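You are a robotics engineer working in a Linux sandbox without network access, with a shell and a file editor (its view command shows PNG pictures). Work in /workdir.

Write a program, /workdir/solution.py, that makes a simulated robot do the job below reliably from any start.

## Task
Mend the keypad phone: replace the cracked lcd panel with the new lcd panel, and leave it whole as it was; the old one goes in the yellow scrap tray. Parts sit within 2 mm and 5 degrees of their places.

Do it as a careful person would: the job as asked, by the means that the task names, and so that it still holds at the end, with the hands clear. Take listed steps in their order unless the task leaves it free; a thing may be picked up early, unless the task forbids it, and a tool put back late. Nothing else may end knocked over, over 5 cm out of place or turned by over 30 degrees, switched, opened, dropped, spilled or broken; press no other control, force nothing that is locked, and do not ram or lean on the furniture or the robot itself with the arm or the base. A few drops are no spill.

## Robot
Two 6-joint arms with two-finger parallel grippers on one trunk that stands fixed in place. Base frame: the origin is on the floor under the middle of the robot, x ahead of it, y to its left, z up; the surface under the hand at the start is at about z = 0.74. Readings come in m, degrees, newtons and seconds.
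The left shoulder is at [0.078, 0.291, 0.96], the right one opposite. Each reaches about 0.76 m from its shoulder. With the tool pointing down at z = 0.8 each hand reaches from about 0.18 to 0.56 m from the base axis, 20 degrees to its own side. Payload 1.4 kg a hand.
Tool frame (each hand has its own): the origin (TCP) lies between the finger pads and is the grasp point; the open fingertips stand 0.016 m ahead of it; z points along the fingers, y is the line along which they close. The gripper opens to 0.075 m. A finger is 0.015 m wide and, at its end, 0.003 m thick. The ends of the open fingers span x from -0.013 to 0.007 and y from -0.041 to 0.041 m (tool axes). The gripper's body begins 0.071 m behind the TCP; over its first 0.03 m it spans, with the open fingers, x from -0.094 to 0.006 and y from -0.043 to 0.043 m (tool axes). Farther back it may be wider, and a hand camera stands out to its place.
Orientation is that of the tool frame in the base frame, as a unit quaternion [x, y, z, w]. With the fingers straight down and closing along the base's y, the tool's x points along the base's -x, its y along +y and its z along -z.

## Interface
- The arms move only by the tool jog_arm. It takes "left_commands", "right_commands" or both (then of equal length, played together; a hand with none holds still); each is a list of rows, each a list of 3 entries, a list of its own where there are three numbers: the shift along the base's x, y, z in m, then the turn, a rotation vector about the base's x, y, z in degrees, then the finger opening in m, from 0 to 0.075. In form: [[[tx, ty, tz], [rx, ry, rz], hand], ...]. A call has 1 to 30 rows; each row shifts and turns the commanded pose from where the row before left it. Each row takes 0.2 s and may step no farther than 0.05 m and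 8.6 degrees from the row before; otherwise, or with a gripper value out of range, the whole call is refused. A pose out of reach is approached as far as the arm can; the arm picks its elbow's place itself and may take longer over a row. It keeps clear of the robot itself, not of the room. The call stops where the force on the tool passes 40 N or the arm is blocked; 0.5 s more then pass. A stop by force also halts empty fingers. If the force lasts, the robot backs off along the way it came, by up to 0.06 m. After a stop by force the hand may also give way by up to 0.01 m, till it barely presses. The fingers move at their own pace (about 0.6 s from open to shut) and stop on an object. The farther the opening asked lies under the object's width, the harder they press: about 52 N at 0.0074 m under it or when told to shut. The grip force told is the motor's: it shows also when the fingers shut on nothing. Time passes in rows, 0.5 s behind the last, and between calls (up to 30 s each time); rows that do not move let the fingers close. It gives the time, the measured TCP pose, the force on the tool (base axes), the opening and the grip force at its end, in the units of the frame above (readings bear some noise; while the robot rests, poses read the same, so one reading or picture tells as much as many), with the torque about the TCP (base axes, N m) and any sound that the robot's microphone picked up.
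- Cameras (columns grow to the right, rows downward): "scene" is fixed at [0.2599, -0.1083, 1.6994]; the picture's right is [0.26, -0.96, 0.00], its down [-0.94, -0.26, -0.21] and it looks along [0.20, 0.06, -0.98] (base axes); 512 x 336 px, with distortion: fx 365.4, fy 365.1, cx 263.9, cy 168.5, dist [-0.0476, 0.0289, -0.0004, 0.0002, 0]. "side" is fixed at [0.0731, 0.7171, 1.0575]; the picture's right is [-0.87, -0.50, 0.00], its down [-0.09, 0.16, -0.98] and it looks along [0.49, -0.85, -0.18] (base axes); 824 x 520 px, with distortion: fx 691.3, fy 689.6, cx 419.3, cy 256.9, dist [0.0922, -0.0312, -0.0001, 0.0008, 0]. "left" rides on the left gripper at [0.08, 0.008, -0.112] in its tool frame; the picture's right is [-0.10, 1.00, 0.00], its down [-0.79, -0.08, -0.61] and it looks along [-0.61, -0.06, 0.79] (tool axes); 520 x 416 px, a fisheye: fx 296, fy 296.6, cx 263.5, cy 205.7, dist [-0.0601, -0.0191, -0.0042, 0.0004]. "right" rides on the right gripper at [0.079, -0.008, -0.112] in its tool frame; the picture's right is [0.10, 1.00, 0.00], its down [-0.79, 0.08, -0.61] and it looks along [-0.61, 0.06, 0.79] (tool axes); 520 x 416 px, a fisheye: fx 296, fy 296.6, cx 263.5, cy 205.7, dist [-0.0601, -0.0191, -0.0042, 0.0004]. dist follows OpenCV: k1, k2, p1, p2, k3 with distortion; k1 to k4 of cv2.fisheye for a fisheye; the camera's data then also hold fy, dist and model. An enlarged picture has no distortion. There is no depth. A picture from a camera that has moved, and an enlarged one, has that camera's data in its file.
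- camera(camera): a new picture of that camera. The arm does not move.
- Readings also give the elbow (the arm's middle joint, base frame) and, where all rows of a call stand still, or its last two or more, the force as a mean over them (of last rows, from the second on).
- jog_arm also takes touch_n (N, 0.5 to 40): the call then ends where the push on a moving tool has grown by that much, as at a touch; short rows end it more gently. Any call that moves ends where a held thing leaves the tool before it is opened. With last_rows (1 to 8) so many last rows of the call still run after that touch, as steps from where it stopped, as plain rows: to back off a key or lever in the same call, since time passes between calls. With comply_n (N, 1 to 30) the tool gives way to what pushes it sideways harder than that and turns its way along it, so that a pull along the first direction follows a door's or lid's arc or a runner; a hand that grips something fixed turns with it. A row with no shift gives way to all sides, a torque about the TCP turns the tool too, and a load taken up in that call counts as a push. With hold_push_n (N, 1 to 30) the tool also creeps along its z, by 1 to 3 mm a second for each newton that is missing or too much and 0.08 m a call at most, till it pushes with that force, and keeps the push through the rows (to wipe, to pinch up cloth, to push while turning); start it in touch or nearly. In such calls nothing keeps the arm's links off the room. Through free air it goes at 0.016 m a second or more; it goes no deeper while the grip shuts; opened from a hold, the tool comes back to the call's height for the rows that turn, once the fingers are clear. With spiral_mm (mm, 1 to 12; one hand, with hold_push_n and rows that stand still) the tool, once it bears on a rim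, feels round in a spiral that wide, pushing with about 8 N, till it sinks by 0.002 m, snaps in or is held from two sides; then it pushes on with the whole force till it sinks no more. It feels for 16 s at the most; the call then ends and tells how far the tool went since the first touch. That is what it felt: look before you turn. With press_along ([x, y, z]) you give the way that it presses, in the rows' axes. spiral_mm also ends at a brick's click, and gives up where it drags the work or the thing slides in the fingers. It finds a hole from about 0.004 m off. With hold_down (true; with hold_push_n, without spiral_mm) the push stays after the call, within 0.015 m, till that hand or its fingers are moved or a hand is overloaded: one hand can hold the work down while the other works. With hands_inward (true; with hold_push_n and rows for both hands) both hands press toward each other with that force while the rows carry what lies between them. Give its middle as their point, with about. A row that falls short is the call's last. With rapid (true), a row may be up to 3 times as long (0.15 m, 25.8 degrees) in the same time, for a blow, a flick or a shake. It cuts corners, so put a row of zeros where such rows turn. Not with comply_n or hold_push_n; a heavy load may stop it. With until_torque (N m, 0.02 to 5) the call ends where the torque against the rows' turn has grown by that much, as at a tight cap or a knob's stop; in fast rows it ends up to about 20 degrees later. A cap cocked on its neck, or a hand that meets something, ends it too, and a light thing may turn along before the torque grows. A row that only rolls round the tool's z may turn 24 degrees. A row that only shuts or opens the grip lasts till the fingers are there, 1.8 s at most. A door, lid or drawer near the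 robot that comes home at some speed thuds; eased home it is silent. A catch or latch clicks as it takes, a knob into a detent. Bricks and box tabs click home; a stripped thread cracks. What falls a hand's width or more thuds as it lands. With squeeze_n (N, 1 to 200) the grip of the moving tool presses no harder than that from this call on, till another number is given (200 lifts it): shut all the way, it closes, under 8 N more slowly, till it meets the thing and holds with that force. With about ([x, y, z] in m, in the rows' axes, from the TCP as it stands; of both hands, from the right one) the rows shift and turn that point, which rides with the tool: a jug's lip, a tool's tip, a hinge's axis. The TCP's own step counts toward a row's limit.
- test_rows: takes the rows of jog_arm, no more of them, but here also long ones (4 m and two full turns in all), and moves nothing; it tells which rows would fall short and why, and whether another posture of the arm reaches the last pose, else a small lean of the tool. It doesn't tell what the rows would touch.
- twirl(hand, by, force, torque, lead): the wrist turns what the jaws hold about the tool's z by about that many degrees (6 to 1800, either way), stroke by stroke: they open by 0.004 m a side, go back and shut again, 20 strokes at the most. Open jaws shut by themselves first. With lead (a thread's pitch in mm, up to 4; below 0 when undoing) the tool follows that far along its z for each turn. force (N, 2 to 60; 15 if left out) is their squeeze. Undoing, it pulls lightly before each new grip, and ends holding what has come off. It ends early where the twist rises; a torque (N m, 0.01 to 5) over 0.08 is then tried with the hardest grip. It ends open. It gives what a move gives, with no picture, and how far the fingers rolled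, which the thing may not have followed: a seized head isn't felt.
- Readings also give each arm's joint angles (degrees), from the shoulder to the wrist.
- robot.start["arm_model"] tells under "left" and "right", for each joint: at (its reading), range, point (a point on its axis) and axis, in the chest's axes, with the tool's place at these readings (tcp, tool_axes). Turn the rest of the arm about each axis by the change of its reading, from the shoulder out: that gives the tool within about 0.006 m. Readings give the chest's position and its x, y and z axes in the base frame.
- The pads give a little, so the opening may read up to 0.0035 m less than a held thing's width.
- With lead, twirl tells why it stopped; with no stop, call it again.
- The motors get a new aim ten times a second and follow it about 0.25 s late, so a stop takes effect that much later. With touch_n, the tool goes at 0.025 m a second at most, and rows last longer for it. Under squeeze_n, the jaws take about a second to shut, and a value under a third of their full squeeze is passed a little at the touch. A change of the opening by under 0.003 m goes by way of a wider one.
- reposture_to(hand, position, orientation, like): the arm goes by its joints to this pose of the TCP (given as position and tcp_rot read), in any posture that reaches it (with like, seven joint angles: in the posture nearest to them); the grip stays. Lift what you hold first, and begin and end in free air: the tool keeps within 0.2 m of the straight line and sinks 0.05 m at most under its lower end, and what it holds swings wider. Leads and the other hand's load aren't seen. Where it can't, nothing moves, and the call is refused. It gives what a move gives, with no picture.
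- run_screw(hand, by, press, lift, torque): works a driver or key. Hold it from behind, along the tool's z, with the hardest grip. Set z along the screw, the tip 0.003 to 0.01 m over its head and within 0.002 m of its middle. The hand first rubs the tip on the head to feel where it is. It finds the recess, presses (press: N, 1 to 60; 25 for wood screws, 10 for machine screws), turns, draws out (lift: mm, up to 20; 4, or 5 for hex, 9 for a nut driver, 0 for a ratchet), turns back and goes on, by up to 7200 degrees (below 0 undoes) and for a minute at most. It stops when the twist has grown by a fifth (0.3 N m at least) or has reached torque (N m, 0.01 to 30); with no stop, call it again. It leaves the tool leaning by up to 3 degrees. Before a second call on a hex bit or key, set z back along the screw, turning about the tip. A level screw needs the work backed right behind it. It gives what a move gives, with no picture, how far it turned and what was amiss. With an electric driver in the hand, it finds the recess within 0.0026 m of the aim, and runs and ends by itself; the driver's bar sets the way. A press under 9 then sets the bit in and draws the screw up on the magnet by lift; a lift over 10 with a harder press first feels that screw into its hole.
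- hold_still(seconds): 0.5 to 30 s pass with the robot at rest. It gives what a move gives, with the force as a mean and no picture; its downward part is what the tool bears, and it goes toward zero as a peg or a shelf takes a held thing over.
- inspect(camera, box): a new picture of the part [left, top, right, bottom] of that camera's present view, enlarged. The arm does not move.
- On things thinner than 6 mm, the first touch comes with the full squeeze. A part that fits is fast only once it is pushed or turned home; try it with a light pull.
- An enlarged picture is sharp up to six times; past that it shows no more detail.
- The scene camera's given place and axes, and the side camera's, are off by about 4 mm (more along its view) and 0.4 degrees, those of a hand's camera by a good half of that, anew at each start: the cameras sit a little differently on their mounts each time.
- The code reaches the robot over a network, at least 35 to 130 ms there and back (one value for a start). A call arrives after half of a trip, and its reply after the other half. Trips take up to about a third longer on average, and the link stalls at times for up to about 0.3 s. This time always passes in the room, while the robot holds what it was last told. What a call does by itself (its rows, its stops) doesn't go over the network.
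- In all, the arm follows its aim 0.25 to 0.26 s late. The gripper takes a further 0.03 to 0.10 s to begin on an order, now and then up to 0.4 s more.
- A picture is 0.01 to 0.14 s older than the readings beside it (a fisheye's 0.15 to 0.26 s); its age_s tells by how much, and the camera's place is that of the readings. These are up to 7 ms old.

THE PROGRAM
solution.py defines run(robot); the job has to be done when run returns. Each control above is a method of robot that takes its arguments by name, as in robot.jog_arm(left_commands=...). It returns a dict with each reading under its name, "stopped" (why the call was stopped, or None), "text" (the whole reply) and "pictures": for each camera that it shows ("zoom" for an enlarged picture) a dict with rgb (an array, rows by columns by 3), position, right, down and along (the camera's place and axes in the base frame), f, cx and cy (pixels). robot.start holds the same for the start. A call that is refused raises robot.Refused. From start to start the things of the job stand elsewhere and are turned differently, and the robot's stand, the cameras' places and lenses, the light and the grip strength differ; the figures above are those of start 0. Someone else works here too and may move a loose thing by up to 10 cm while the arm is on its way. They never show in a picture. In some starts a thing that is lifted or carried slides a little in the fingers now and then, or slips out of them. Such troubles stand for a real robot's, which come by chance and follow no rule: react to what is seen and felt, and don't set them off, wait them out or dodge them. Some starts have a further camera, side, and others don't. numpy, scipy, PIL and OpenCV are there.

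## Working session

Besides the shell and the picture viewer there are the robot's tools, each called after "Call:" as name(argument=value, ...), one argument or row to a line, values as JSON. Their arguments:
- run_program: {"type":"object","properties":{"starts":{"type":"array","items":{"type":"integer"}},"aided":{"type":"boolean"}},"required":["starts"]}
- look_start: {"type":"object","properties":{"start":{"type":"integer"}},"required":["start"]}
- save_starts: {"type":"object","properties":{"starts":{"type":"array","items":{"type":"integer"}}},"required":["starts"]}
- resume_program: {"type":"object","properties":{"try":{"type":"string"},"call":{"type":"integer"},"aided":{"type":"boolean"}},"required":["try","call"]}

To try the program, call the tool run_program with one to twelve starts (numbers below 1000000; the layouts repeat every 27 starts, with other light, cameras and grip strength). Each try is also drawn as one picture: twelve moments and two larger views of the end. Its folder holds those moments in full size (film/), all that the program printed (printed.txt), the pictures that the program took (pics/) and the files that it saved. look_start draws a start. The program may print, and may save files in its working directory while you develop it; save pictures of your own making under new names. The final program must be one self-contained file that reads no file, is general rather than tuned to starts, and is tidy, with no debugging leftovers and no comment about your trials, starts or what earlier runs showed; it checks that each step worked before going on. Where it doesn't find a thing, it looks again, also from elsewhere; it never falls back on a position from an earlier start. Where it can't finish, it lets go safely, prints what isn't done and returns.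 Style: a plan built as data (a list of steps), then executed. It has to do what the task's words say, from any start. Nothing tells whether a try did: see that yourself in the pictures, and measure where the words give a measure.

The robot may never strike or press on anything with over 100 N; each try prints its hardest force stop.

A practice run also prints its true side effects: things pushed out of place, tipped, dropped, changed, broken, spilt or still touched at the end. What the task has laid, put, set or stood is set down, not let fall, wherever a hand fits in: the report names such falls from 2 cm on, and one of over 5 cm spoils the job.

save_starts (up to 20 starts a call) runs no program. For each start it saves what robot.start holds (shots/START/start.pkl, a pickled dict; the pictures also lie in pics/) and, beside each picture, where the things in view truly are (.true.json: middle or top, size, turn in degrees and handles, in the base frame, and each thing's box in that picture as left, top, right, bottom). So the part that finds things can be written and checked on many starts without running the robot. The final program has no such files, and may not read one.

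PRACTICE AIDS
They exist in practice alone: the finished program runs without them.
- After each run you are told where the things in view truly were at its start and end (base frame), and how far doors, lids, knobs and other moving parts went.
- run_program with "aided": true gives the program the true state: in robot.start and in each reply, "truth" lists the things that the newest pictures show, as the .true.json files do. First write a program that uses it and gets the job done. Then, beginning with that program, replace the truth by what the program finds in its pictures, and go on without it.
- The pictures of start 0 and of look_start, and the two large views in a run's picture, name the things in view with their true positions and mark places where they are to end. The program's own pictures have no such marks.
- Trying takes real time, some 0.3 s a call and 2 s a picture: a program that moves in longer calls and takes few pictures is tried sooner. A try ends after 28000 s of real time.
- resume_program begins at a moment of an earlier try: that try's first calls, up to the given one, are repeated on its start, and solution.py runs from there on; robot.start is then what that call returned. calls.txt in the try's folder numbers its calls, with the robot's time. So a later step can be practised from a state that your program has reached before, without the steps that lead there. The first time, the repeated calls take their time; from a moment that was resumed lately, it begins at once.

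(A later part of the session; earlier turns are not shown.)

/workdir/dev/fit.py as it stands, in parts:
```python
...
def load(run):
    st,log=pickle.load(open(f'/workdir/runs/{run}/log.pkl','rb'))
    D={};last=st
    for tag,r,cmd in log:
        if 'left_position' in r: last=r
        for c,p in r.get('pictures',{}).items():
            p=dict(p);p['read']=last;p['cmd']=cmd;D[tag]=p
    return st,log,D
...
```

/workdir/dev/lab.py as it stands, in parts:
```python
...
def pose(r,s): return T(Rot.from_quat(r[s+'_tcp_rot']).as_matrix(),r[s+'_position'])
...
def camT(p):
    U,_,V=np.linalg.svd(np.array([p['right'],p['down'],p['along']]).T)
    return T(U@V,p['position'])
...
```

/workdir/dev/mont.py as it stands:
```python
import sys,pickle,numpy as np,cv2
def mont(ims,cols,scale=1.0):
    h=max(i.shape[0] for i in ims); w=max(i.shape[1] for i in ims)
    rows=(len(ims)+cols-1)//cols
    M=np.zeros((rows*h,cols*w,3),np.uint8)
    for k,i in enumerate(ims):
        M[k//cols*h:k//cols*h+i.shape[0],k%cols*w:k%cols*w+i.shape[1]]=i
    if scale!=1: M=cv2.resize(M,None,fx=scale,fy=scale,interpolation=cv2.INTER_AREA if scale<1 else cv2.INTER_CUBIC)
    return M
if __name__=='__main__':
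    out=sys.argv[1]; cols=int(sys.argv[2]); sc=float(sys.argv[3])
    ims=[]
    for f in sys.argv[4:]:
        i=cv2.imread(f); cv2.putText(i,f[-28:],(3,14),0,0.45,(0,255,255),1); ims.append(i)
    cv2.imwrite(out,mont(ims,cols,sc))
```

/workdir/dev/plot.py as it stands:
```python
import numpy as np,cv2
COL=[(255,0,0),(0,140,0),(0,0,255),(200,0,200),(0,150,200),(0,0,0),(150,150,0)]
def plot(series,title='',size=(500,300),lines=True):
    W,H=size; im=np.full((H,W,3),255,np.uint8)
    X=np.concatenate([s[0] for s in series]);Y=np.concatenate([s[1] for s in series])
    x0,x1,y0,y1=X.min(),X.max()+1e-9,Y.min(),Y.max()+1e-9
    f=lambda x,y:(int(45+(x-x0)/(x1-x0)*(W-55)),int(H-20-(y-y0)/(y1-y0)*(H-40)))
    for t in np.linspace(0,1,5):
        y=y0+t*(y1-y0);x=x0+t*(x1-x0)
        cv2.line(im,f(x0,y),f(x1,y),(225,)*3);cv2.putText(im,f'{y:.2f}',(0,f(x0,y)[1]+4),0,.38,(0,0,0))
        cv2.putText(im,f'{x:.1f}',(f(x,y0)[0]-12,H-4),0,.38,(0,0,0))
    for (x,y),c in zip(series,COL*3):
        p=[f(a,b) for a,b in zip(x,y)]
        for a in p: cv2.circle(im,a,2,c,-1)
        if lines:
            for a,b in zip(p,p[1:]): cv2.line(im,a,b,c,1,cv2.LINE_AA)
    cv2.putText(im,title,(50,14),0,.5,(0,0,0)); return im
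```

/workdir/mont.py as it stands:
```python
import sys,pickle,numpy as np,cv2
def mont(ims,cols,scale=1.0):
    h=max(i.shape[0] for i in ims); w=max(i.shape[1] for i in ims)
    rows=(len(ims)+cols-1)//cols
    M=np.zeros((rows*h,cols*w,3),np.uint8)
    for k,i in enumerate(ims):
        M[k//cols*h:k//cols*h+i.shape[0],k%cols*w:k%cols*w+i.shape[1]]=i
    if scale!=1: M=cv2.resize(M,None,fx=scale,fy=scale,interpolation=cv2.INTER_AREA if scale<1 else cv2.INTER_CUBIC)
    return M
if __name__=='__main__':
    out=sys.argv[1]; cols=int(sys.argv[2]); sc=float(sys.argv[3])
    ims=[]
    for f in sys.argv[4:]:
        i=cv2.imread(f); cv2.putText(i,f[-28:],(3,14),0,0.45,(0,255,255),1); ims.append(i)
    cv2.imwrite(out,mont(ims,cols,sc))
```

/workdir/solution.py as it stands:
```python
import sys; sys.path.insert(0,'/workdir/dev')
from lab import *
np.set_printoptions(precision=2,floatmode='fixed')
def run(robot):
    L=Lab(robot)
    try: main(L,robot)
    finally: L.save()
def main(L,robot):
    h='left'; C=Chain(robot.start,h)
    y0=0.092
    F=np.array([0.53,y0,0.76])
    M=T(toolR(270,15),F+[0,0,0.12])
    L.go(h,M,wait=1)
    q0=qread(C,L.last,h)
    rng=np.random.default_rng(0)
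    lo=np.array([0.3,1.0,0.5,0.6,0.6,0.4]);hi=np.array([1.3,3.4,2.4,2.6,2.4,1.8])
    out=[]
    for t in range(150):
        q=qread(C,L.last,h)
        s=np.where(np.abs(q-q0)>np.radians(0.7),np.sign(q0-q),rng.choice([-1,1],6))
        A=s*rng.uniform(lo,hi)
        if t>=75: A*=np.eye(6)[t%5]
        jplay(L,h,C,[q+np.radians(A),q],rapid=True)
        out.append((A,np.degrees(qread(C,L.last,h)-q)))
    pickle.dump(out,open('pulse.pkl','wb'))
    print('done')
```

Call:
run_program(
  starts=[0],
)

```text
start 0: the program ran to its end; ended at 155 s after 151 calls; force stops 0; side effects: none; picture: runs/009_start0/film.png
truly, at the start (base frame, m): new lcd panel middle [0.549, -0.059, 0.742], turned -57.0 degrees; front housing middle [0.53, 0.092, 0.768], turned -90.0 degrees; rear housing middle [0.53, 0.092, 0.772], turned -90.0 degrees; red back cover middle [0.53, 0.092, 0.777], turned -90.0 degrees; scrap tray top [0.396, 0.026, 0.744], turned 2.0 degrees; yellow scrap tray middle [0.396, 0.026, 0.752], turned 2.0 degrees; purple cell middle [0.455, -0.233, 0.772], turned 98.0 degrees; purple cell middle [0.505, -0.233, 0.772], turned -90.0 degrees; purple cell middle [0.455, -0.283, 0.772], turned 145.0 degrees; purple cell middle [0.505, -0.283, 0.772], turned -43.0 degrees; purple cell middle [0.455, -0.333, 0.772], turned -168.0 degrees; purple cell middle [0.505, -0.333, 0.772], turned 4.0 degrees; purple cell middle [0.455, -0.383, 0.772], turned -121.0 degrees; purple cell middle [0.505, -0.383, 0.772], turned 51.0 degrees; blue control board middle [0.59, -0.308, 0.755], turned -92.0 degrees
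truly, at the end (base frame, m): new lcd panel middle [0.549, -0.059, 0.742], turned -57.0 degrees; front housing middle [0.53, 0.092, 0.768], turned -90.0 degrees; rear housing middle [0.53, 0.092, 0.772], turned -90.0 degrees; red back cover middle [0.53, 0.092, 0.777], turned -90.0 degrees; scrap tray top [0.396, 0.026, 0.744], turned 2.0 degrees; yellow scrap tray middle [0.396, 0.026, 0.752], turned 2.0 degrees; leaflet middle [0.769, -0.001, 0.873], turned -79.0 degrees; purple cell middle [0.455, -0.233, 0.772], turned 98.0 degrees; purple cell middle [0.505, -0.233, 0.772], turned -90.0 degrees; purple cell middle [0.455, -0.283, 0.772], turned 145.0 degrees; purple cell middle [0.505, -0.283, 0.772], turned -43.0 degrees; purple cell middle [0.455, -0.333, 0.772], turned -168.0 degrees; purple cell middle [0.505, -0.333, 0.772], turned 4.0 degrees; purple cell middle [0.455, -0.383, 0.772], turned -121.0 degrees; purple cell middle [0.505, -0.383, 0.772], turned 51.0 degrees; blue control board middle [0.59, -0.308, 0.755], turned -92.0 degrees
go t 4.0 p [0.52 0.09 0.88] e [-6.80  0.80  4.70] [ 0.94 -0.28 -1.52] F [-5.4, 1.4, -1.0] w 0.075 0.1  
done
```

```bash
cd /workdir; cat > dev/t7.py <<'E'
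import sys; sys.path.insert(0,'/workdir/dev')
from fit import *
from plot import plot
from mont import mont
o=np.array(pickle.load(open(sys.argv[1]+'/pulse.pkl','rb')))
cv2.imwrite('/workdir/v/o.png',mont([plot([(o[:75,0,j],o[:75,1,j]),(o[75:,0,j],o[75:,1,j])],f'j{j}',lines=False) for j in range(6)],3))
E
python3 dev/t7.py runs/009_start0
```

```text
(no output)
```

View /workdir/v/o.png

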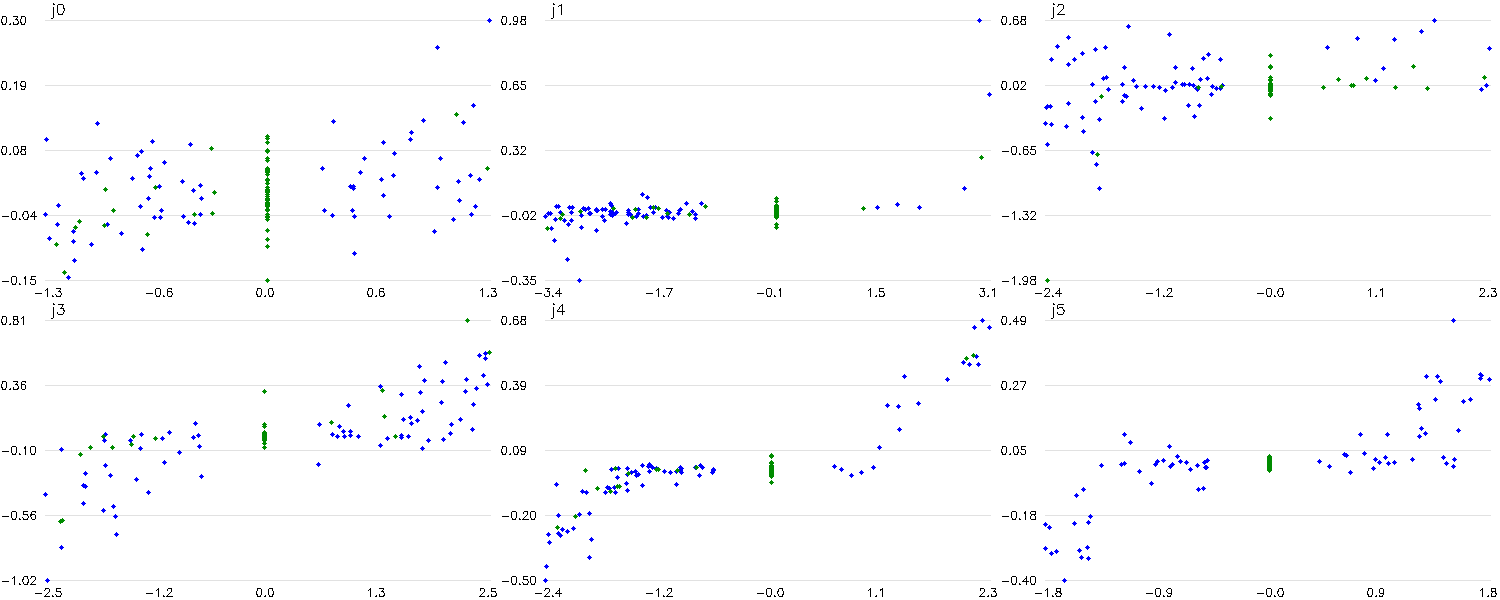

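View /workdir/v/m.jpg

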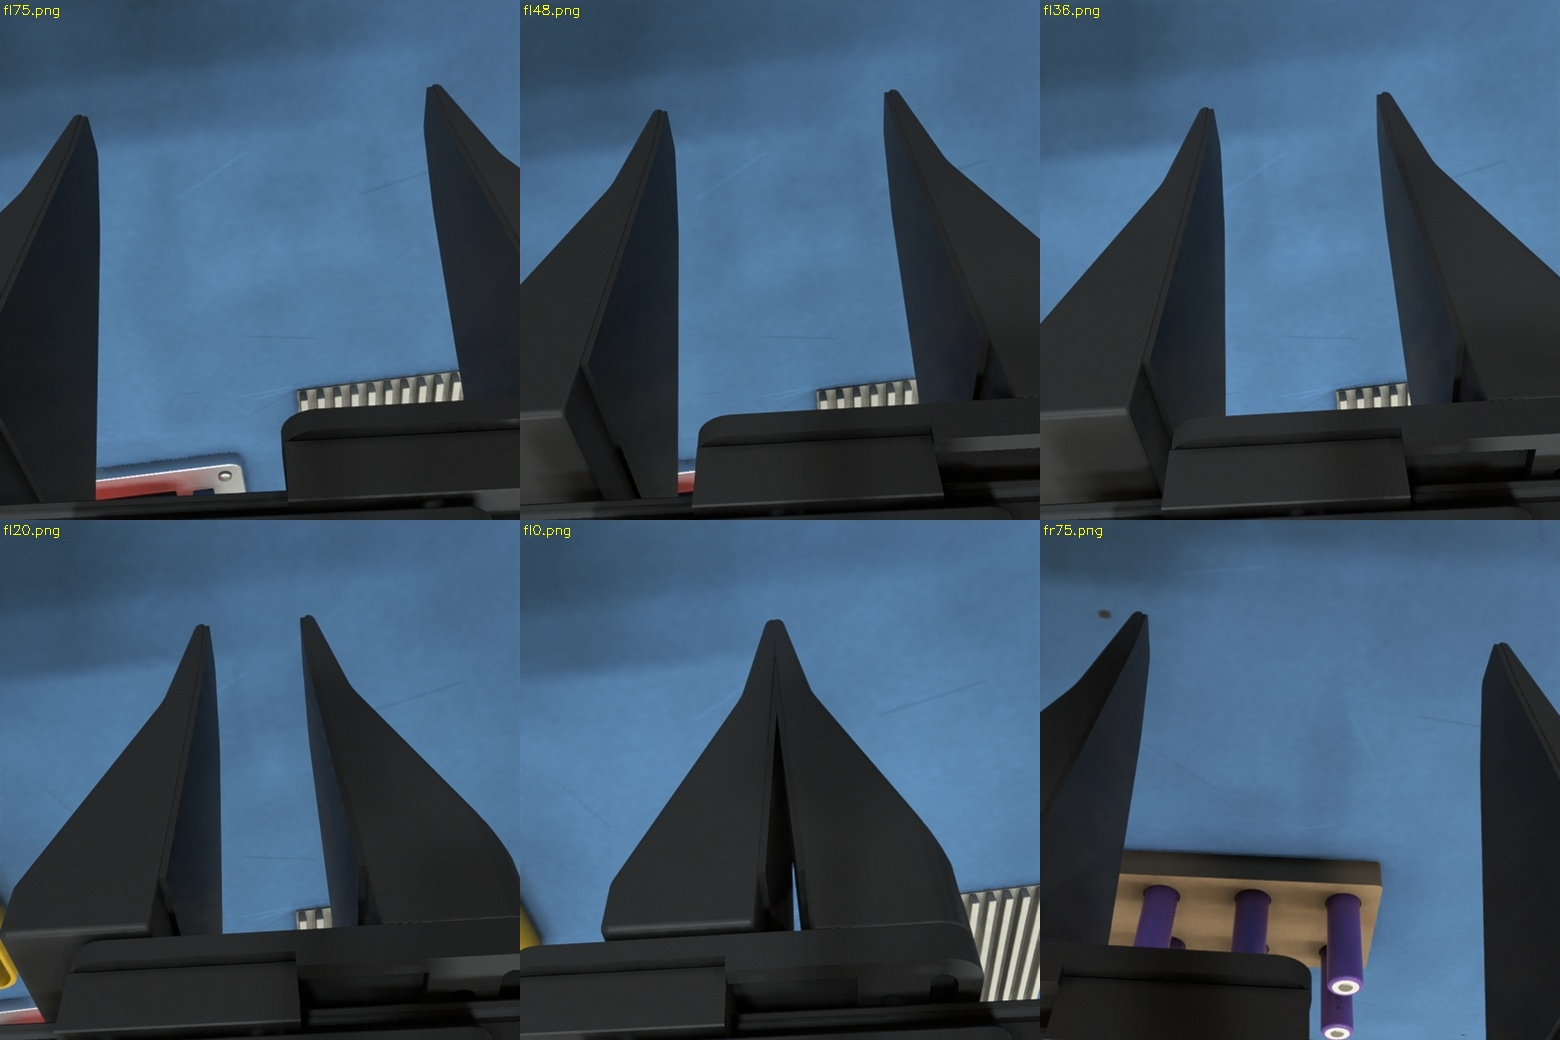

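```bash
cd /workdir; cat > dev/t8.py <<'E'
import sys; sys.path.insert(0,'/workdir/dev')
from fit import *
np.set_printoptions(precision=2,suppress=True,linewidth=170,floatmode='fixed')
st,log,D=load('008_start0')
CT=inv(camT(st['pictures']['left']))@pose(st,'left'); TC=inv(CT)
from scipy.ndimage import gaussian_filter
def cont(p):
    b=gaussian_filter(p['rgb'][...,2].astype(float),0.7)
    up=cv2.resize(b,None,fx=4,fy=4,interpolation=cv2.INTER_CUBIC)
    m=(up<88).astype(np.uint8); m[:60*4]=0; m[340*4:]=0
    cs=cv2.findContours(m,cv2.RETR_EXTERNAL,cv2.CHAIN_APPROX_NONE)[0]
    cs=sorted(cs,key=len)[-2:]; cs=sorted([(c[:,0]+.5)/4-.5 for c in cs],key=lambda c:c[:,0].mean())
    return cs
ws=[75,60,48,36,20]
for s in (0,1):
    R={}
    for w in ws:
        p=D[f'fl{w}']; c=cont(p)[s]
        c=c[(c[:,0]>2)&(c[:,0]<517)&(c[:,1]<335)]
        d=np.c_[(c-[p['cx'],p['cy']])/p['f'],np.ones(len(c))]@TC[:3,:3].T
        ang=np.degrees(np.arctan2(-d[:,0],d[:,2])); sl=d[:,1]/np.hypot(d[:,0],d[:,2])
        R[w]=(ang,sl,p['read']['left_gripper_width']*1e3)
    a0=np.mean([R[w][0].min() for w in ws]); print('apex',np.array([R[w][0].min() for w in ws]))
    sg=2*s-1
    for da in (0.1,0.25,0.5,1,1.5,2,3,4,5,6,7,8,10,12,15):
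        out=[]
        for side in (0,1):
            A=[];b=[]
            for w in ws:
                ang,sl,ww=R[w]; k=np.abs(ang-a0-da)<0.02
                v=sl[k]*sg
                if len(v)<2 or np.ptp(v)<0.003: continue
                m=(v.max()+v.min())/2; v=v[v>m].mean() if side else v[v<m].mean()
                A.append([v,-1]);b.append(ww/2)
            if len(b)<3: out.append(None); continue
            x,res=np.linalg.lstsq(np.array(A),np.array(b),rcond=None)[:2]
            a=np.radians(a0+da); c=TC[:3,3]*1e3
            out.append(np.array([c[0]-x[0]*np.sin(a),x[1]+sg*c[1],c[2]+x[0]*np.cos(a),np.sqrt(res[0]/len(b))]))
        print(s,da,'inner',out[0],'outer',out[1])
E
python3 dev/t8.py
```

```text
apex [30.06 30.05 30.07 30.10 30.09]
0 0.1 inner [ 3.27 -1.92 18.15  0.04] outer [ 4.75 -0.95 15.60  0.06]
0 0.25 inner [ 2.71 -2.89 18.32  0.04] outer [ 4.32 -0.45 15.56  0.03]
0 0.5 inner [ 2.05 -3.02 18.14  0.03] outer [ 4.20 -0.14 14.50  0.06]
0 1 inner [ 0.46 -2.99 18.23  0.04] outer [ 4.23  0.29 11.97  0.04]
0 1.5 inner [-1.09 -2.97 18.21  0.05] outer [4.07 0.81 9.81 0.04]
0 2 inner [-2.57 -2.99 18.06  0.04] outer [4.04 1.22 7.51 0.02]
0 3 inner [-5.69 -2.98 17.94  0.03] outer [3.92 2.04 3.18 0.04]
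0 4 inner [-8.24 -2.97 16.87  0.04] outer [ 3.97  2.76 -1.18  0.03]
0 5 inner [-10.08  -2.97  14.76   0.04] outer [ 4.04  3.46 -5.35  0.03]
0 6 inner [-11.99  -2.95  12.79   0.02] outer [ 4.17  4.16 -9.40  0.05]
0 7 inner [-13.72  -2.96  10.60   0.03] outer [  4.14   5.51 -13.04   0.04]
0 8 inner [-15.51  -2.97   8.53   0.04] outer [  4.22   6.95 -16.65   0.04]
0 10 inner [-18.89  -3.03   4.25   0.04] outer [  4.36   9.66 -23.39   0.05]
0 12 inner [-23.03  -2.71   0.91   0.04] outer [  3.89  12.44 -28.91   0.01]
0 15 inner None outer None
apex [30.12 30.12 30.13 30.14 30.11]
1 0.1 inner [ 3.78  4.27 17.00  0.05] outer [ 3.85  5.68 16.88  0.06]
1 0.25 inner [ 3.08  3.34 17.43  0.05] outer [ 3.79  6.02 16.21  0.03]
1 0.5 inner [ 2.18  3.32 17.66  0.05] outer [ 3.69  6.32 15.10  0.03]
1 1 inner [ 0.64  3.32 17.66  0.05] outer [ 3.66  6.78 12.65  0.04]
1 1.5 inner [-1.02  3.36 17.82  0.06] outer [ 3.75  7.17 10.08  0.04]
1 2 inner [-2.67  3.37 17.96  0.03] outer [3.73 7.61 7.77 0.04]
1 3 inner [-5.71  3.34 17.71  0.04] outer [3.67 8.44 3.33 0.04]
1 4 inner [-8.36  3.35 16.80  0.06] outer [ 3.57  9.22 -0.81  0.04]
1 5 inner [-10.16   3.34  14.63   0.04] outer [ 3.62  9.93 -4.96  0.04]
1 6 inner [-12.07   3.34  12.66   0.04] outer [ 3.70 10.66 -8.94  0.04]
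1 7 inner [-13.90   3.33  10.61   0.05] outer [  3.92  11.91 -12.93   0.03]
1 8 inner [-15.57   3.29   8.39   0.05] outer [  3.82  13.42 -16.32   0.03]
1 10 inner [-19.40   3.33   4.63   0.05] outer [  3.80  16.19 -22.89   0.04]
1 12 inner [-23.13   3.52   0.82   0.03] outer [  3.53  18.82 -28.66   0.01]
1 15 inner None outer None
```

```bash
cd /workdir; mkdir -p src; cat > src/a_geom.py <<'E'
import itertools

import cv2
import numpy as np
from scipy.ndimage import gaussian_filter1d
from scipy.spatial.transform import Rotation

cv2.setNumThreads(1)


# ---------------------------------------------------------------- geometry (mm, 4 x 4 poses)

def turn(vector):
    """Rotation matrix of a rotation vector in degrees."""
    return cv2.Rodrigues(np.radians(np.asarray(vector, float)))[0]


def turn_of(matrix):
    return np.degrees(Rotation.from_matrix(matrix[:3, :3]).as_rotvec())


def frame(place=(0, 0, 0), axes=None):
    pose = np.eye(4)
    pose[:3, 3] = place
    if axes is not None:
        pose[:3, :3] = axes
    return pose


def shift(x=0.0, y=0.0, z=0.0):
    return frame((x, y, z))


def spin(x=0.0, y=0.0, z=0.0):
    return frame(axes=turn((x, y, z)))


def nudged(step):
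    return frame(step[:3], turn(step[3:]))


def inverse(pose):
    return frame(-pose[:3, :3].T @ pose[:3, 3], pose[:3, :3].T)


def carry(pose, points):
    return np.asarray(points, float) @ pose[:3, :3].T + pose[:3, 3]


def gap(goal, pose):
    """The shift and the turn, in the outer axes, that lead from pose to goal."""
    return np.r_[goal[:3, 3] - pose[:3, 3], turn_of(goal[:3, :3] @ pose[:3, :3].T)]


def moved(pose, step):
    return frame(pose[:3, 3] + step[:3], turn(step[3:]) @ pose[:3, :3])


def heading(pose):
    return np.degrees(np.arctan2(pose[1, 0], pose[0, 0]))


def tilt(pose):
    return np.degrees(np.arccos(np.clip(pose[2, 2], -1, 1)))


def level(pose):
    return frame(pose[:3, 3], turn((0, 0, heading(pose))))


def squared(axes):
    u, _, v = np.linalg.svd(np.array(axes, float))
    return u @ v


def pointing(place, azimuth, lean):
    """Fingers down, the tool's x toward azimuth, the fingertips tipped that way by lean."""
    return frame(place, turn((0, 0, azimuth)) @ np.diag([1.0, -1, -1]) @ turn((0, lean, 0)))


def corners(low, high):
    return np.array(list(itertools.product(*zip(low, high))), float)


E
cat > src/b_vision.py <<'E'
# ---------------------------------------------------------------- pictures

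class Picture:
    def __init__(self, data, pose=None):
        self.rgb = np.asarray(data["rgb"])
        self.size = np.array(self.rgb.shape[1::-1])
        self.focal = np.array([data["f"], data.get("fy", data["f"])])
        self.centre = np.array([data["cx"], data["cy"]])
        self.lens, self.dist = data.get("model"), data.get("dist")
        axes = squared(np.array([data["right"], data["down"], data["along"]]).T)
        self.pose = frame(np.array(data["position"]) * 1000, axes) if pose is None else pose

    def pixels(self, seen):
        """Pixels of points given in the camera's frame."""
        flat = seen[:, :2] / np.maximum(seen[:, 2:], 1e-3)
        if self.lens == "fisheye":
            radius = np.hypot(seen[:, 0], seen[:, 1]) + 1e-9
            angle = np.arctan2(radius, seen[:, 2])
            bent = angle * np.polyval([*self.dist[::-1], 1], angle ** 2)
            flat = seen[:, :2] * (bent / radius)[:, None]
        elif self.lens:
            k1, k2, _, _, k3 = self.dist
            flat = flat * np.polyval([k3, k2, k1, 1], np.minimum((flat ** 2).sum(1), 1.5))[:, None]
        return flat * self.focal + self.centre

    def project(self, points):
        return self.pixels(carry(inverse(self.pose), points))

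    def holds(self, pixels, margin=3):
        return ((pixels > margin) & (pixels < self.size - 1 - margin)).all(1)

    def sample(self, pixels):
        pixels = pixels.astype(np.float32)
        return cv2.remap(self.rgb.astype(np.float32), pixels[..., 0], pixels[..., 1], cv2.INTER_LINEAR,
                         borderMode=cv2.BORDER_REPLICATE)

    def box_round(self, points, margin):
        pixels = self.project(points)
        low = np.clip(pixels.min(0) - margin, 0, self.size - 30)
        high = np.clip(pixels.max(0) + margin, low + 30, self.size)
        return [int(v) for v in (*low, *high)]


class Outline:
    """Points on a thing's edges, each with the edge's direction and its outward side."""

    def __init__(self, points, along, outward, slack):
        self.points, self.along, self.outward = (np.array(v, float) for v in (points, along, outward))
        self.slack = np.broadcast_to(slack, len(self.points))

    def __add__(self, other):
        return Outline(*(np.concatenate([a, b]) for a, b in zip(vars(self).values(), vars(other).values())))

    def only(self, chosen):
        return Outline(*(v[chosen] for v in vars(self).values()))

    def at(self, pose):
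        axes = pose[:3, :3].T
        return Outline(carry(pose, self.points), self.along @ axes, self.outward @ axes, self.slack)


def flat_outline(points, outward, z, slack):
    outward = np.c_[np.array(outward, float), np.zeros(len(points))]
    return Outline(np.c_[np.array(points, float), np.full(len(points), z)], np.cross((0, 0, 1), outward), outward, slack)


def rectangle(xs, ys, z, radius=0.0, pitch=4.0, sides="nsew", slack=0.1):
    """The rim of a level face. slack tells how far the wall under it may face the camera."""
    points, outward = [], []
    inset = max(radius, 0.7)
    for side, normal, edge, span in (("s", (0, -1), ys[0], xs), ("n", (0, 1), ys[1], xs),
                                     ("w", (-1, 0), xs[0], ys), ("e", (1, 0), xs[1], ys)):
        if side in sides:
            count = max(2, round((span[1] - span[0] - 2 * inset) / pitch))
            for t in np.linspace(span[0] + inset, span[1] - inset, 2 * count + 1)[1::2]:
                points.append((t, edge) if side in "ns" else (edge, t))
                outward.append(normal)
    for i, j in itertools.product((0, 1), repeat=2):
        if radius > 2 and "we"[i] in sides and "sn"[j] in sides:
            sign = np.array([2 * i - 1, 2 * j - 1])
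            for angle in np.radians((15, 45, 75)):
                normal = sign * (np.cos(angle), np.sin(angle))
                points.append((xs[i], ys[j]) + radius * (normal - sign))
                outward.append(normal)
    return flat_outline(points, outward, z, slack)


def circle(x, y, z, radius, count=12, slack=1.0):
    angles = np.arange(count) * 2 * np.pi / count
    normals = np.c_[np.cos(angles), np.sin(angles)]
    return flat_outline((x, y) + radius * normals, normals, z, slack)


def screened(eye, points, blocks):
    """Which points lie behind one of the blocks (pose, low corner, high corner) as seen from eye."""
    hidden = np.zeros(len(points), bool)
    for pose, low, high in blocks:
        start = carry(inverse(pose), points)
        way = carry(inverse(pose), eye) - start + 1e-9
        near, far = (low - start) / way, (high - start) / way
        enter, leave = np.minimum(near, far).max(1), np.maximum(near, far).min(1)
        hidden |= (enter < leave) & (enter > 0.002) & (enter < 1)
    return hidden


def find_edges(picture, pixels, normals, reach):
    """How far along each normal the likeliest colour edge lies, and how strong it is."""
    steps = np.arange(-reach - 2, reach + 2.01, 0.25)
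    line = pixels[:, None] + normals[:, None] * steps[None, :, None]
    across = normals[:, None, ::-1] * (-1.5, 1.5)
    profile = sum(picture.sample(line + k * across) for k in (-1, 0, 1)) / 3
    slope = 4 * np.linalg.norm(gaussian_filter1d(profile, 2.5, axis=1, order=1), axis=2)
    peak = np.zeros(slope.shape, bool)
    peak[:, 8:-8] = (slope[:, 8:-8] >= slope[:, 7:-9]) & (slope[:, 8:-8] > slope[:, 9:-7])
    best = np.clip((peak * np.sqrt(slope) * np.exp(-0.5 * (steps / reach) ** 2)).argmax(1), 1, len(steps) - 2)
    rows = np.arange(len(pixels))
    before, at, after = (slope[rows, best + k] for k in (-1, 0, 1))
    between = np.clip(0.5 * (before - after) / np.minimum(before - 2 * at + after, -1e-6), -1, 1)
    return steps[best] + 0.25 * between, at * peak[rows, best]


class Fit:
    def __init__(self, pose, share, count, spread):
        self.pose, self.share, self.count, self.spread = pose, share, count, spread


LOOSE = (30, 30, 30, 15, 15, 15)


def track(picture, outline, pose, reaches=(12, 8, 5, 3, 2, 2), blocks=(), own=(), doubt=LOOSE, prior=None):
    """Fits an outline to the picture's edges, starting from pose (in the frame of picture.pose).

    blocks hide it; own are blocks in its own frame; doubt is how far it may be from prior."""
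    prior = pose if prior is None else prior
    eye, view = picture.pose[:3, 3], inverse(picture.pose)
    firmness = 0.5 / np.array(doubt, float)
    result = Fit(pose, 0.0, 0, np.array(doubt, float))
    for reach in reaches:
        placed = outline.at(pose)
        sight = eye - placed.points
        facing = (sight * placed.outward).sum(1) / np.linalg.norm(sight, axis=1)
        pixels = picture.project(placed.points)
        covers = [*blocks, *((pose, low, high) for low, high in own)]
        shown = (facing < outline.slack) & picture.holds(pixels) & ~screened(eye, placed.points, covers)
        if shown.sum() < 8:
            return Fit(pose, 0.0, 0, np.array(doubt, float))
        points, pixels = outline.points[shown], pixels[shown]
        tangents = picture.project(placed.points[shown] + 0.05 * placed.along[shown]) - pixels
        normals = tangents[:, ::-1] * (1, -1) / (np.linalg.norm(tangents, axis=1)[:, None] + 1e-9)
        offsets, strength = find_edges(picture, pixels, normals, reach)
        edges = pixels + normals * offsets[:, None]

        def misfit(trial):
            return ((picture.pixels(carry(view @ trial, points)) - edges) * normals).sum(1)

        errors = misfit(pose)
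        slopes = np.array([(misfit(pose @ nudged(0.01 * axis)) - errors) / 0.01 for axis in np.eye(6)]).T
        away = inverse(prior) @ pose
        away = np.r_[away[:3, 3], turn_of(away)]
        step = np.zeros(6)
        for scale in np.geomspace(reach, max(0.3, reach / 6), 6):
            weights = (strength > 3) / (1 + ((errors + slopes @ step) / scale) ** 2)
            normal = slopes.T @ (slopes * weights[:, None]) + np.diag(firmness ** 2)
            step = -np.linalg.solve(normal, slopes.T @ (weights * errors) + firmness ** 2 * away)
        pose = pose @ nudged(step)
        good = (np.abs(misfit(pose)) < 0.7) & (strength > 3)
        result = Fit(pose, good.mean(), good.sum(), 0.5 * np.sqrt(np.diag(np.linalg.inv(normal))))
    return result


def best_track(picture, outline, poses, enough, **options):
    best = None
    for pose in poses:
        fit = track(picture, outline, pose, **options)
        if best is None or fit.count > best.count:
            best = fit
        if fit.share > enough:
            return fit
    return best


def scattered(pose, spread, count):
    steps = np.random.default_rng(0).normal(size=(count, 6)) * spread
    return [pose] + [pose @ nudged(step) for step in steps]


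E
cat > src/c_shapes.py <<'E'
# ---------------------------------------------------------------- shapes (mm)
# The holder's frame stands on the bench under the middle of the phone: x across it, y toward the keypad end.

HOLDER = (rectangle((-33.55, 33.55), (-87.55, 87.55), 8, 5.8, 5, slack=0.5)
          + rectangle((-13, 13), (-70, -58), 25.9, pitch=2.5, sides="swe")
          + rectangle((-13, 13), (58, 70), 25.9, pitch=2.5, sides="nwe"))
for screw_x, screw_y in itertools.product((-25, 25), (-78, 78)):
    HOLDER += circle(screw_x, screw_y, 9.8, 4)
HOLDER_BLOCKS = [((-24.7, -57.5, 24), (24.7, 57.5, 32)), ((-14, -70, 9), (14, 70, 25.5)), ((-7, -88, 12), (7, -70, 28))]
COVER_RIM = rectangle((-24, 24), (-57, 57), 39.56, 7.3)

# A finger's outline as its hand's camera sees it: (tool x, distance outside the opening, tool z), from the tool's end.
FINGER_LINES = (((4.0, 0.18, 0), (-3.0, 0.18, 0), 4), ((-7.7, 0.18, -3.25), (-16.7, 0.15, -13.5), 8),
                ((6.35, 3.15, -3.15), (6.25, 7.2, -26), 10), ((6.4, 8.7, -30.9), (6.5, 12.9, -41.1), 8),
                ((6.1, 1.2, -0.2), (6.1, 2.0, -0.2), 3))
TCP_TO_TIP = shift(z=16)


def finger_outline(opening):
    points, along = [], []
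    for side, (start, end, count) in itertools.product((-1, 1), FINGER_LINES):
        start, end = (np.array([x, side * (opening / 2 + out), z]) for x, out, z in (start, end))
        points += list(np.linspace(start, end, count))
        along += [(end - start) / np.linalg.norm(end - start)] * count
    return Outline(points, along, np.zeros((len(points), 3)), 1.0)


def hand_blocks(tip, opening):
    """Boxes round the fingers and the gripper's body."""
    blocks = [(tip, (-110, -60, -130), (9, 60, -72))]
    for side, (back, thick, low, high) in itertools.product(
            (-1, 1), ((-12, 5, -7, 1), (-21, 7, -17, -7), (-33, 10, -30, -17), (-55, 16, -45, -30), (-95, 26, -75, -45))):
        ys = sorted((side * (opening / 2 - 0.7), side * (opening / 2 + thick)))
        blocks.append((tip, (back, ys[0], low), (7.5, ys[1], high)))
    return blocks


E
cat > src/d_arm.py <<'E'
# ---------------------------------------------------------------- the arms

class Trouble(Exception):
    """A step did not work."""


JOINTS = [0, 1, 3, 4, 5, 6]
LAG = np.array([0.45, 1.5, 1.0, 0.8, 1.0, 0.6])
BREAKAWAY = np.array([0.9, 2.7, 1.6, 1.4, 1.4, 1.1])
PULSE_GAIN = np.array([0.5, 1.0, 0.8, 0.6, 0.5, 0.5])
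PULSE_SCATTER = np.array([0.04, 0.25, 0.12, 0.1, 0.06, 0.06])


class Arm:
    """One arm. Poses are those of the point between the fingertips, corrected by what the camera has shown."""

    def __init__(self, robot, side):
        self.robot, self.side = robot, side
        start = robot.start
        model = start["arm_model"][side]
        chest = frame(np.array(start["chest position"]) * 1000, np.array(start["chest axes"]).T)
        self.home = np.array(model["at"])[JOINTS]
        self.limits = np.array(model["range"])[JOINTS]
        self.pivots = carry(chest, np.array(model["point"])[JOINTS] * 1000)
        axes = np.array(model["axis"])[JOINTS] @ chest[:3, :3].T
        self.axes = axes / np.linalg.norm(axes, axis=1)[:, None]
        self.home_tip = chest @ frame(np.array(model["tcp"]) * 1000, squared(np.array(model["tool_axes"]).T)) @ TCP_TO_TIP
        self.lens = Picture(start["pictures"][side])
        self.mount = inverse(self.home_tip) @ self.lens.pose
        self.offsets = np.zeros(6)
        self.breakaway = {1: BREAKAWAY.copy(), -1: BREAKAWAY.copy()}
        self.sag = np.zeros(6)
        self.read(start)
        self.aim = self.joints.copy()
        self.opening = self.width

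    def forward(self, joints):
        """The tip's pose and its change with each joint."""
        pose, pivots, axes = np.eye(4), [], []
        for pivot, axis, angle in zip(self.pivots, self.axes, joints - self.home):
            pivots.append(carry(pose, pivot))
            axes.append(pose[:3, :3] @ axis)
            rotation = turn(axis * angle)
            pose = pose @ frame(pivot - rotation @ pivot, rotation)
        pose = pose @ self.home_tip
        return pose, np.vstack([np.radians(np.cross(axes, pose[:3, 3] - np.array(pivots))).T, np.array(axes).T])

    def solve(self, goal, joints=None, margin=0.5):
        """Joint readings that bring the tip to goal, and by how many mm they miss it."""
        joints = (self.joints if joints is None else joints).copy()
        weights = np.array([1, 1, 1, 5, 5, 5])
        for _ in range(40):
            pose, slopes = self.forward(joints + self.offsets)
            error = gap(goal, pose) * weights
            slopes = slopes * weights[:, None]
            step = np.linalg.solve(slopes.T @ slopes + 0.02 * np.eye(6), slopes.T @ error)
            step *= min(1, 20 / (np.abs(step).max() + 1e-9))
            before, joints = joints, np.clip(joints + step, self.limits[:, 0] + margin, self.limits[:, 1] - margin)
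            if np.abs(joints - before).max() < 1e-3:
                break
        return joints, np.linalg.norm(error)

    def read(self, reply):
        side = self.side
        coarse = np.array(reply[side + "_joint angles"])[JOINTS]
        tip = frame(np.array(reply[side + "_position"]) * 1000,
                    Rotation.from_quat(reply[side + "_tcp_rot"]).as_matrix()) @ TCP_TO_TIP
        pose, slopes = self.forward(coarse)
        weights = np.array([10, 10, 10, 17, 17, 17])
        system = np.vstack([slopes * weights[:, None], 35 * np.eye(6)])
        self.joints = coarse + np.linalg.lstsq(system, np.r_[gap(tip, pose) * weights, np.zeros(6)], rcond=None)[0]
        self.width = reply[side + "_gripper_width"] * 1000
        self.force = np.array(reply[side + "_contact_force"])
        self.reply = reply

    @property
    def tip(self):
        return self.forward(self.joints + self.offsets)[0]

    def is_really_at(self, tip):
        for _ in range(3):
            pose, slopes = self.forward(self.joints + self.offsets)
            self.offsets = self.offsets + np.linalg.solve(slopes.T @ slopes + 1e-3 * np.eye(6), slopes.T @ gap(tip, pose))

    def look(self, points=None, margin=12):
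        """A picture from the hand's camera, enlarged round the points."""
        self.lens.pose = self.tip @ self.mount
        if points is None:
            return Picture(self.robot.camera(camera=self.side)["pictures"][self.side], self.lens.pose)
        reply = self.robot.inspect(camera=self.side, box=self.lens.box_round(points, margin))
        return Picture(reply["pictures"]["zoom"], self.lens.pose)

    def blocks(self):
        return hand_blocks(self.tip, self.width)

    def play(self, aims, **options):
        """Sends joint aims as rows, one each."""
        to_tcp = inverse(TCP_TO_TIP)
        poses = [self.forward(aim)[0] @ to_tcp for aim in (self.aim, *aims)]
        steps = [gap(after, before) for before, after in zip(poses, poses[1:])]
        rows = [[(step[:3] / 1000).tolist(), step[3:].tolist(), float(np.clip(self.opening, 0, 75)) / 1000] for step in steps]
        for first in range(0, len(rows), 30):
            self.read(self.robot.jog_arm(**{self.side + "_commands": rows[first:first + 30]}, **options))
            self.aim = aims[min(first + 30, len(rows)) - 1]
            if self.reply["stopped"]:
                break
        return self.reply["stopped"]

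    def grip(self, opening, rows=1, **options):
        self.opening = opening
        return self.play([self.aim] * rows, **options)

    def go(self, *goals, pace=25.0, **options):
        """Straight lines through the goals; the joints' friction is allowed for on the way."""
        pose, joints, aims = self.tip, self.joints, []
        lag = np.clip(self.aim + self.sag - self.joints, -LAG, LAG)
        for goal in goals:
            way = gap(goal, pose)
            count = int(max(np.linalg.norm(way[:3]) / pace, np.linalg.norm(way[3:]) / 5)) + 1
            for part in np.arange(1, count + 1) / count:
                before, (joints, _) = joints, self.solve(moved(pose, way * part), joints)
                lag = np.clip(lag + 3 * (joints - before), -LAG, LAG)
                aims.append(joints + lag - self.sag)
            pose = goal
        aims += [aims[-1], joints - self.sag]
        return self.play(aims, rapid=True, **options)

    def pulse(self, steps):
        """Moves stuck joints by small steps with a short push past their breakaway."""
        before, signs = self.joints, np.sign(steps).astype(int)
        known = np.where(signs > 0, self.breakaway[1], self.breakaway[-1])
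        rest = before - self.sag
        self.play([rest + signs * known + steps / PULSE_GAIN, rest + steps], rapid=True)
        done = self.joints - before
        for joint, sign in enumerate(signs):
            if sign:
                short = sign * (steps[joint] - done[joint]) / PULSE_GAIN[joint]
                stuck = sign * done[joint] < 0.3 * abs(steps[joint])
                change = np.clip(0.5 * short, -0.4, 0.3) + 0.04 * BREAKAWAY[joint] * stuck
                self.breakaway[sign][joint] = np.clip(known[joint] + change, 0.4 * BREAKAWAY[joint], 2 * BREAKAWAY[joint])
        return done

    def settle(self, goal, within, point=(0, 0, 0), tries=12):
        """Pulses the joints till the tip is at goal. within bounds the error of a point that rides with the tip."""
        within, rider = np.array(within, float), shift(*point)
        for _ in range(tries):
            pose, slopes = self.forward(self.joints + self.offsets)
            lever = pose[:3, :3] @ np.array(point, float)
            slopes[:3] += np.radians(np.cross(slopes[3:].T, lever)).T
            error, slopes = gap(goal @ rider, pose @ rider) / within, slopes / within[:, None]
            if np.abs(error).max() < 1:
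                return True
            effect = (slopes ** 2).sum(0)
            plans = []
            for chosen in itertools.product((False, True), repeat=6):
                chosen = np.array(chosen)
                if chosen.any():
                    used = slopes[:, chosen]
                    steps = np.zeros(6)
                    steps[chosen] = np.linalg.solve(used.T @ used + np.diag(0.01 * effect[chosen]), used.T @ error)
                    scatter = (effect * (PULSE_SCATTER ** 2 * chosen + (0.2 * steps) ** 2)).sum()
                    plans.append((((error - slopes @ steps) ** 2).sum() + 0.3 * scatter, tuple(steps)))
            steps = np.array(min(plans)[1])
            done = self.pulse(steps * min(1, 0.8 / np.abs(steps).max()))
            trace("   pulse", error * within, steps, done)
        return False

    def find_fingers(self):
        """Corrects the camera's place on the hand from the outline of the fingers."""
        outline = finger_outline(self.width)
        tip = self.tip
        picture = self.look(carry(tip, outline.points), 18)
        fit = best_track(picture, outline, scattered(tip, (2, 2, 2, 0, 0, 0), 12), 0.9,
                         reaches=(24, 16, 10, 6, 3, 2, 2), doubt=(10, 10, 10, 0.1, 0.1, 0.1))
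        trace("fingers", self.side, fit.share, gap(inverse(tip) @ fit.pose, np.eye(4)), fit.spread)
        if fit.share > 0.7:
            self.mount = inverse(fit.pose) @ picture.pose
        return fit.share > 0.7


E
cat > dev/devtools.py <<'E'
import pickle as _pk, os as _os
np.set_printoptions(precision=2,suppress=True,linewidth=200,floatmode='fixed')
def trace(*a): print(*[round(float(x),2) if isinstance(x,(float,np.floating)) else x for x in a],flush=True)
class Recorder:
    def __init__(s,robot): s.r=robot; s.start=robot.start; s.Refused=robot.Refused; s.log=[]; s.n=0
    def __getattr__(s,name):
        def f(**kw):
            r=getattr(s.r,name)(**kw); s.n+=1
            s.log.append((name,kw,{k:v for k,v in r.items() if k!='pictures'}))
            if r.get('stopped') or r.get('sound') or 'sound' in r['text']: trace('  [call %d]'%s.n,r.get('stopped'),[l for l in r['text'].split('\n') if 'sound' in l])
            return r
        return f
SNAPS={}
def snap(tag,picture,**more):
    SNAPS[tag]=dict(vars(picture),**more)
    cv2.imwrite(tag+'.png',picture.rgb[...,::-1])
def save_all(rec,**state):
    _pk.dump(dict(start=rec.start,log=rec.log,snaps=SNAPS,**state),open('log.pkl','wb'))
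def arm_state(a): return {k:v for k,v in vars(a).items() if k not in('robot','lens')}
def restore(a,st):
    for k in ('mount','offsets','breakaway','sag','aim','opening'): setattr(a,k,st[k])
E
cat > mk.sh <<'E'
#!/bin/bash
# dev build: core + dev tools + experiment
cd /workdir; cat src/[a-y]_*.py dev/devtools.py > dev/core.py; cat dev/core.py $1 > solution.py; python3 -c "import ast;ast.parse(open('solution.py').read())"
E
chmod +x mk.sh; cat > dev/e1.py <<'E'
def run(robot):
    rec=Recorder(robot); st={}
    try: main(rec,st)
    finally: save_all(rec,**{k:arm_state(v) for k,v in st.items()})
def main(robot,st):
    L=st['L']=Arm(robot,'left'); R=st['R']=Arm(robot,'right')
    F=shift(530,92,740)
    L.go(pointing((250,200,850),180,0)); L.find_fingers()
    def sync(tag,first=False):
        p=L.look(carry(F,corners((-36,-90,0),(36,90,30))))
        fit=best_track(p,HOLDER+COVER_RIM,scattered(F,(4,4,4,2,2,2),30 if first else 3),0.8,own=HOLDER_BLOCKS+[((-24.5,-57.5,24),(24.5,57.5,39.4))],blocks=L.blocks(),reaches=(24,16,10,6,3,2,2) if first else (12,8,5,3,2,2))
        t=L.tip; L.is_really_at(F@inverse(fit.pose)@t); p.pose=L.tip@L.mount; snap(tag,p)
        trace(tag,fit.share,'corr',gap(L.tip,t),'off',L.offsets)
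    L.go(pointing((530,160,880),270,12),pointing((530,92,850),270,12)); sync('a',True)
    g=np.random.default_rng(0)
    for k in range(6):
        G=pointing(np.array([530,92,810])+g.normal(0,4,3),270,12)
        L.go(shift(z=30)@G,G); trace('go',gap(G,L.tip))
        for i in range(3):
            ok=L.settle(G,(0.3,0.3,0.7,0.5,0.8,0.3)); e=gap(G,L.tip); sync(f's{k}_{i}'); trace('settled',ok,e,'true',gap(G,L.tip))
            if (np.abs(gap(G,L.tip))<(0.3,0.3,0.7,0.5,0.8,0.3)).all(): break
    trace(L.breakaway)
E
./mk.sh dev/e1.py
```

```text
(no output)
```

Call:
run_program(
  starts=[0],
)

```text
start 0: the program ran to its end; ended at 105 s after 108 calls; force stops 0; side effects: none; picture: runs/010_start0/film.png
truly, at the start (base frame, m): new lcd panel middle [0.549, -0.059, 0.742], turned -57.0 degrees; front housing middle [0.53, 0.092, 0.768], turned -90.0 degrees; rear housing middle [0.53, 0.092, 0.772], turned -90.0 degrees; red back cover middle [0.53, 0.092, 0.777], turned -90.0 degrees; scrap tray top [0.396, 0.026, 0.744], turned 2.0 degrees; yellow scrap tray middle [0.396, 0.026, 0.752], turned 2.0 degrees; purple cell middle [0.455, -0.233, 0.772], turned 98.0 degrees; purple cell middle [0.505, -0.233, 0.772], turned -90.0 degrees; purple cell middle [0.455, -0.283, 0.772], turned 145.0 degrees; purple cell middle [0.505, -0.283, 0.772], turned -43.0 degrees; purple cell middle [0.455, -0.333, 0.772], turned -168.0 degrees; purple cell middle [0.505, -0.333, 0.772], turned 4.0 degrees; purple cell middle [0.455, -0.383, 0.772], turned -121.0 degrees; purple cell middle [0.505, -0.383, 0.772], turned 51.0 degrees; blue control board middle [0.59, -0.308, 0.755], turned -92.0 degrees
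truly, at the end (base frame, m): new lcd panel middle [0.549, -0.059, 0.742], turned -57.0 degrees; front housing middle [0.53, 0.092, 0.768], turned -90.0 degrees; rear housing middle [0.53, 0.092, 0.772], turned -90.0 degrees; red back cover middle [0.53, 0.092, 0.777], turned -90.0 degrees; scrap tray top [0.396, 0.026, 0.744], turned 2.0 degrees; yellow scrap tray middle [0.396, 0.026, 0.752], turned 2.0 degrees; leaflet middle [0.769, -0.001, 0.873], turned -79.0 degrees; purple cell middle [0.455, -0.233, 0.772], turned 98.0 degrees; purple cell middle [0.505, -0.233, 0.772], turned -90.0 degrees; purple cell middle [0.455, -0.283, 0.772], turned 145.0 degrees; purple cell middle [0.505, -0.283, 0.772], turned -43.0 degrees; purple cell middle [0.455, -0.333, 0.772], turned -168.0 degrees; purple cell middle [0.505, -0.333, 0.772], turned 4.0 degrees; purple cell middle [0.455, -0.383, 0.772], turned -121.0 degrees; purple cell middle [0.505, -0.383, 0.772], turned 51.0 degrees; blue control board middle [0.59, -0.308, 0.755], turned -92.0 degrees
8] [ 0.00  0.00  0.00  0.00 -0.10  0.00] [ 0.08 -0.01 -0.03 -0.03 -0.11  0.00]
   pulse [ 0.15  0.67  0.36  0.49 -0.32 -0.00] [0.00 0.00 0.00 0.00 0.22 0.00] [-0.02 -0.00  0.02  0.03  0.28 -0.01]
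   pulse [ 0.09 -0.32  0.85  0.21 -0.29 -0.02] [ 0.00  0.00  0.00  0.00 -0.11  0.07] [-0.02  0.00  0.01  0.00 -0.07  0.19]
   pulse [ 0.04 -0.27  0.85  0.28 -0.37 -0.22] [ 0.00  0.00  0.00 -0.07 -0.07 -0.23] [-0.00  0.01 -0.01  0.00  0.01 -0.19]
   pulse [ 0.15 -0.32  0.87  0.27 -0.33 -0.04] [ 0.00  0.00  0.00  0.00 -0.10  0.09] [ 0.02  0.00  0.00 -0.01 -0.12  0.00]
   pulse [ 0.33  0.20  0.76  0.38 -0.36 -0.01] [ 0.00  0.00  0.00 -0.06  0.08  0.00] [-0.02  0.01 -0.02 -0.22  0.00  0.00]
   pulse [-0.70  0.33  0.64  0.44 -0.14 -0.03] [ 0.00  0.00  0.00  0.17  0.04 -0.06] [-0.03 -0.03  0.01  0.43  0.11 -0.10]
   pulse [ 0.89 -0.71  0.77  0.23 -0.49  0.02] [ 0.00  0.00  0.00 -0.25 -0.14  0.00] [-0.05 -0.00 -0.01 -0.40 -0.22  0.00]
   pulse [-0.81 -0.05  0.23  0.55 -0.15 -0.02] [ 0.00  0.00  0.00  0.17 -0.07 -0.04] [ 0.04 -0.01  0.13  0.12 -0.06 -0.04]
   pulse [ 0.54  0.12  0.74  0.55 -0.39  0.06] [ 0.00  0.00 -0.10  0.00  0.09  0.00] [ 0.05 -0.03 -0.30 -0.03  0.09  0.03]
s5_1 0.98 corr [ 0.63  1.31  0.28 -0.03 -0.02  0.06] off [ 0.64  1.95 -3.40  3.28  2.75  0.69]
settled False [-1.13  0.78 -0.87  0.56 -0.02  0.08] true [-1.75 -0.53 -1.15  0.59  0.01  0.03]
   pulse [-1.75 -0.53 -1.15  0.59  0.01  0.03] [0.27 0.00 0.00 0.33 0.47 0.24] [ 0.39 -0.01  0.00  0.20  0.59  0.21]
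   pulse [-0.16  0.76 -0.30 -0.03 -0.07  0.18] [0.00 0.00 0.00 0.11 0.21 0.16] [0.02 0.02 0.33 0.13 0.09 0.09]
   pulse [ 2.00  0.01  1.56 -0.24 -0.53  0.11] [-0.06  0.00 -0.34  0.00  0.00  0.05] [ 0.01 -0.01 -0.12 -0.01  0.01  0.10]
   pulse [ 1.33  0.26  0.99 -0.22 -0.42  0.02] [-0.17  0.00  0.00 -0.26 -0.28 -0.14] [-0.20  0.01  0.46 -0.24 -0.40 -0.10]
   pulse [ 2.42 -0.59  2.56  0.10 -0.73 -0.06] [ 0.00  0.00 -0.48  0.00  0.00 -0.07] [-0.04 -0.01 -0.00 -0.01  0.02 -0.22]
   pulse [ 2.36 -0.91  2.45  0.09 -0.65  0.11] [ 0.00  0.00 -0.46  0.00 -0.08  0.10] [-0.10  0.01 -0.06  0.04 -0.10  0.20]
   pulse [ 1.80 -1.36  2.10  0.19 -0.71 -0.18] [ 0.09  0.00 -0.43  0.00  0.00 -0.09] [ 0.11 -0.02 -0.40  0.01 -0.00 -0.10]
s5_2 0.98 corr [-0.18 -0.13 -0.34  0.04  0.03  0.04] off [ 0.67  1.95 -3.34  3.24  2.78  0.76]
settled True [ 0.18  0.08  0.06  0.31 -0.29  0.03] true [ 0.36  0.21  0.41  0.27 -0.31 -0.01]
{1: array([0.83, 2.70, 0.93, 1.49, 1.00, 0.97]), -1: array([0.94, 3.17, 2.45, 1.09, 1.35, 0.79])}
```

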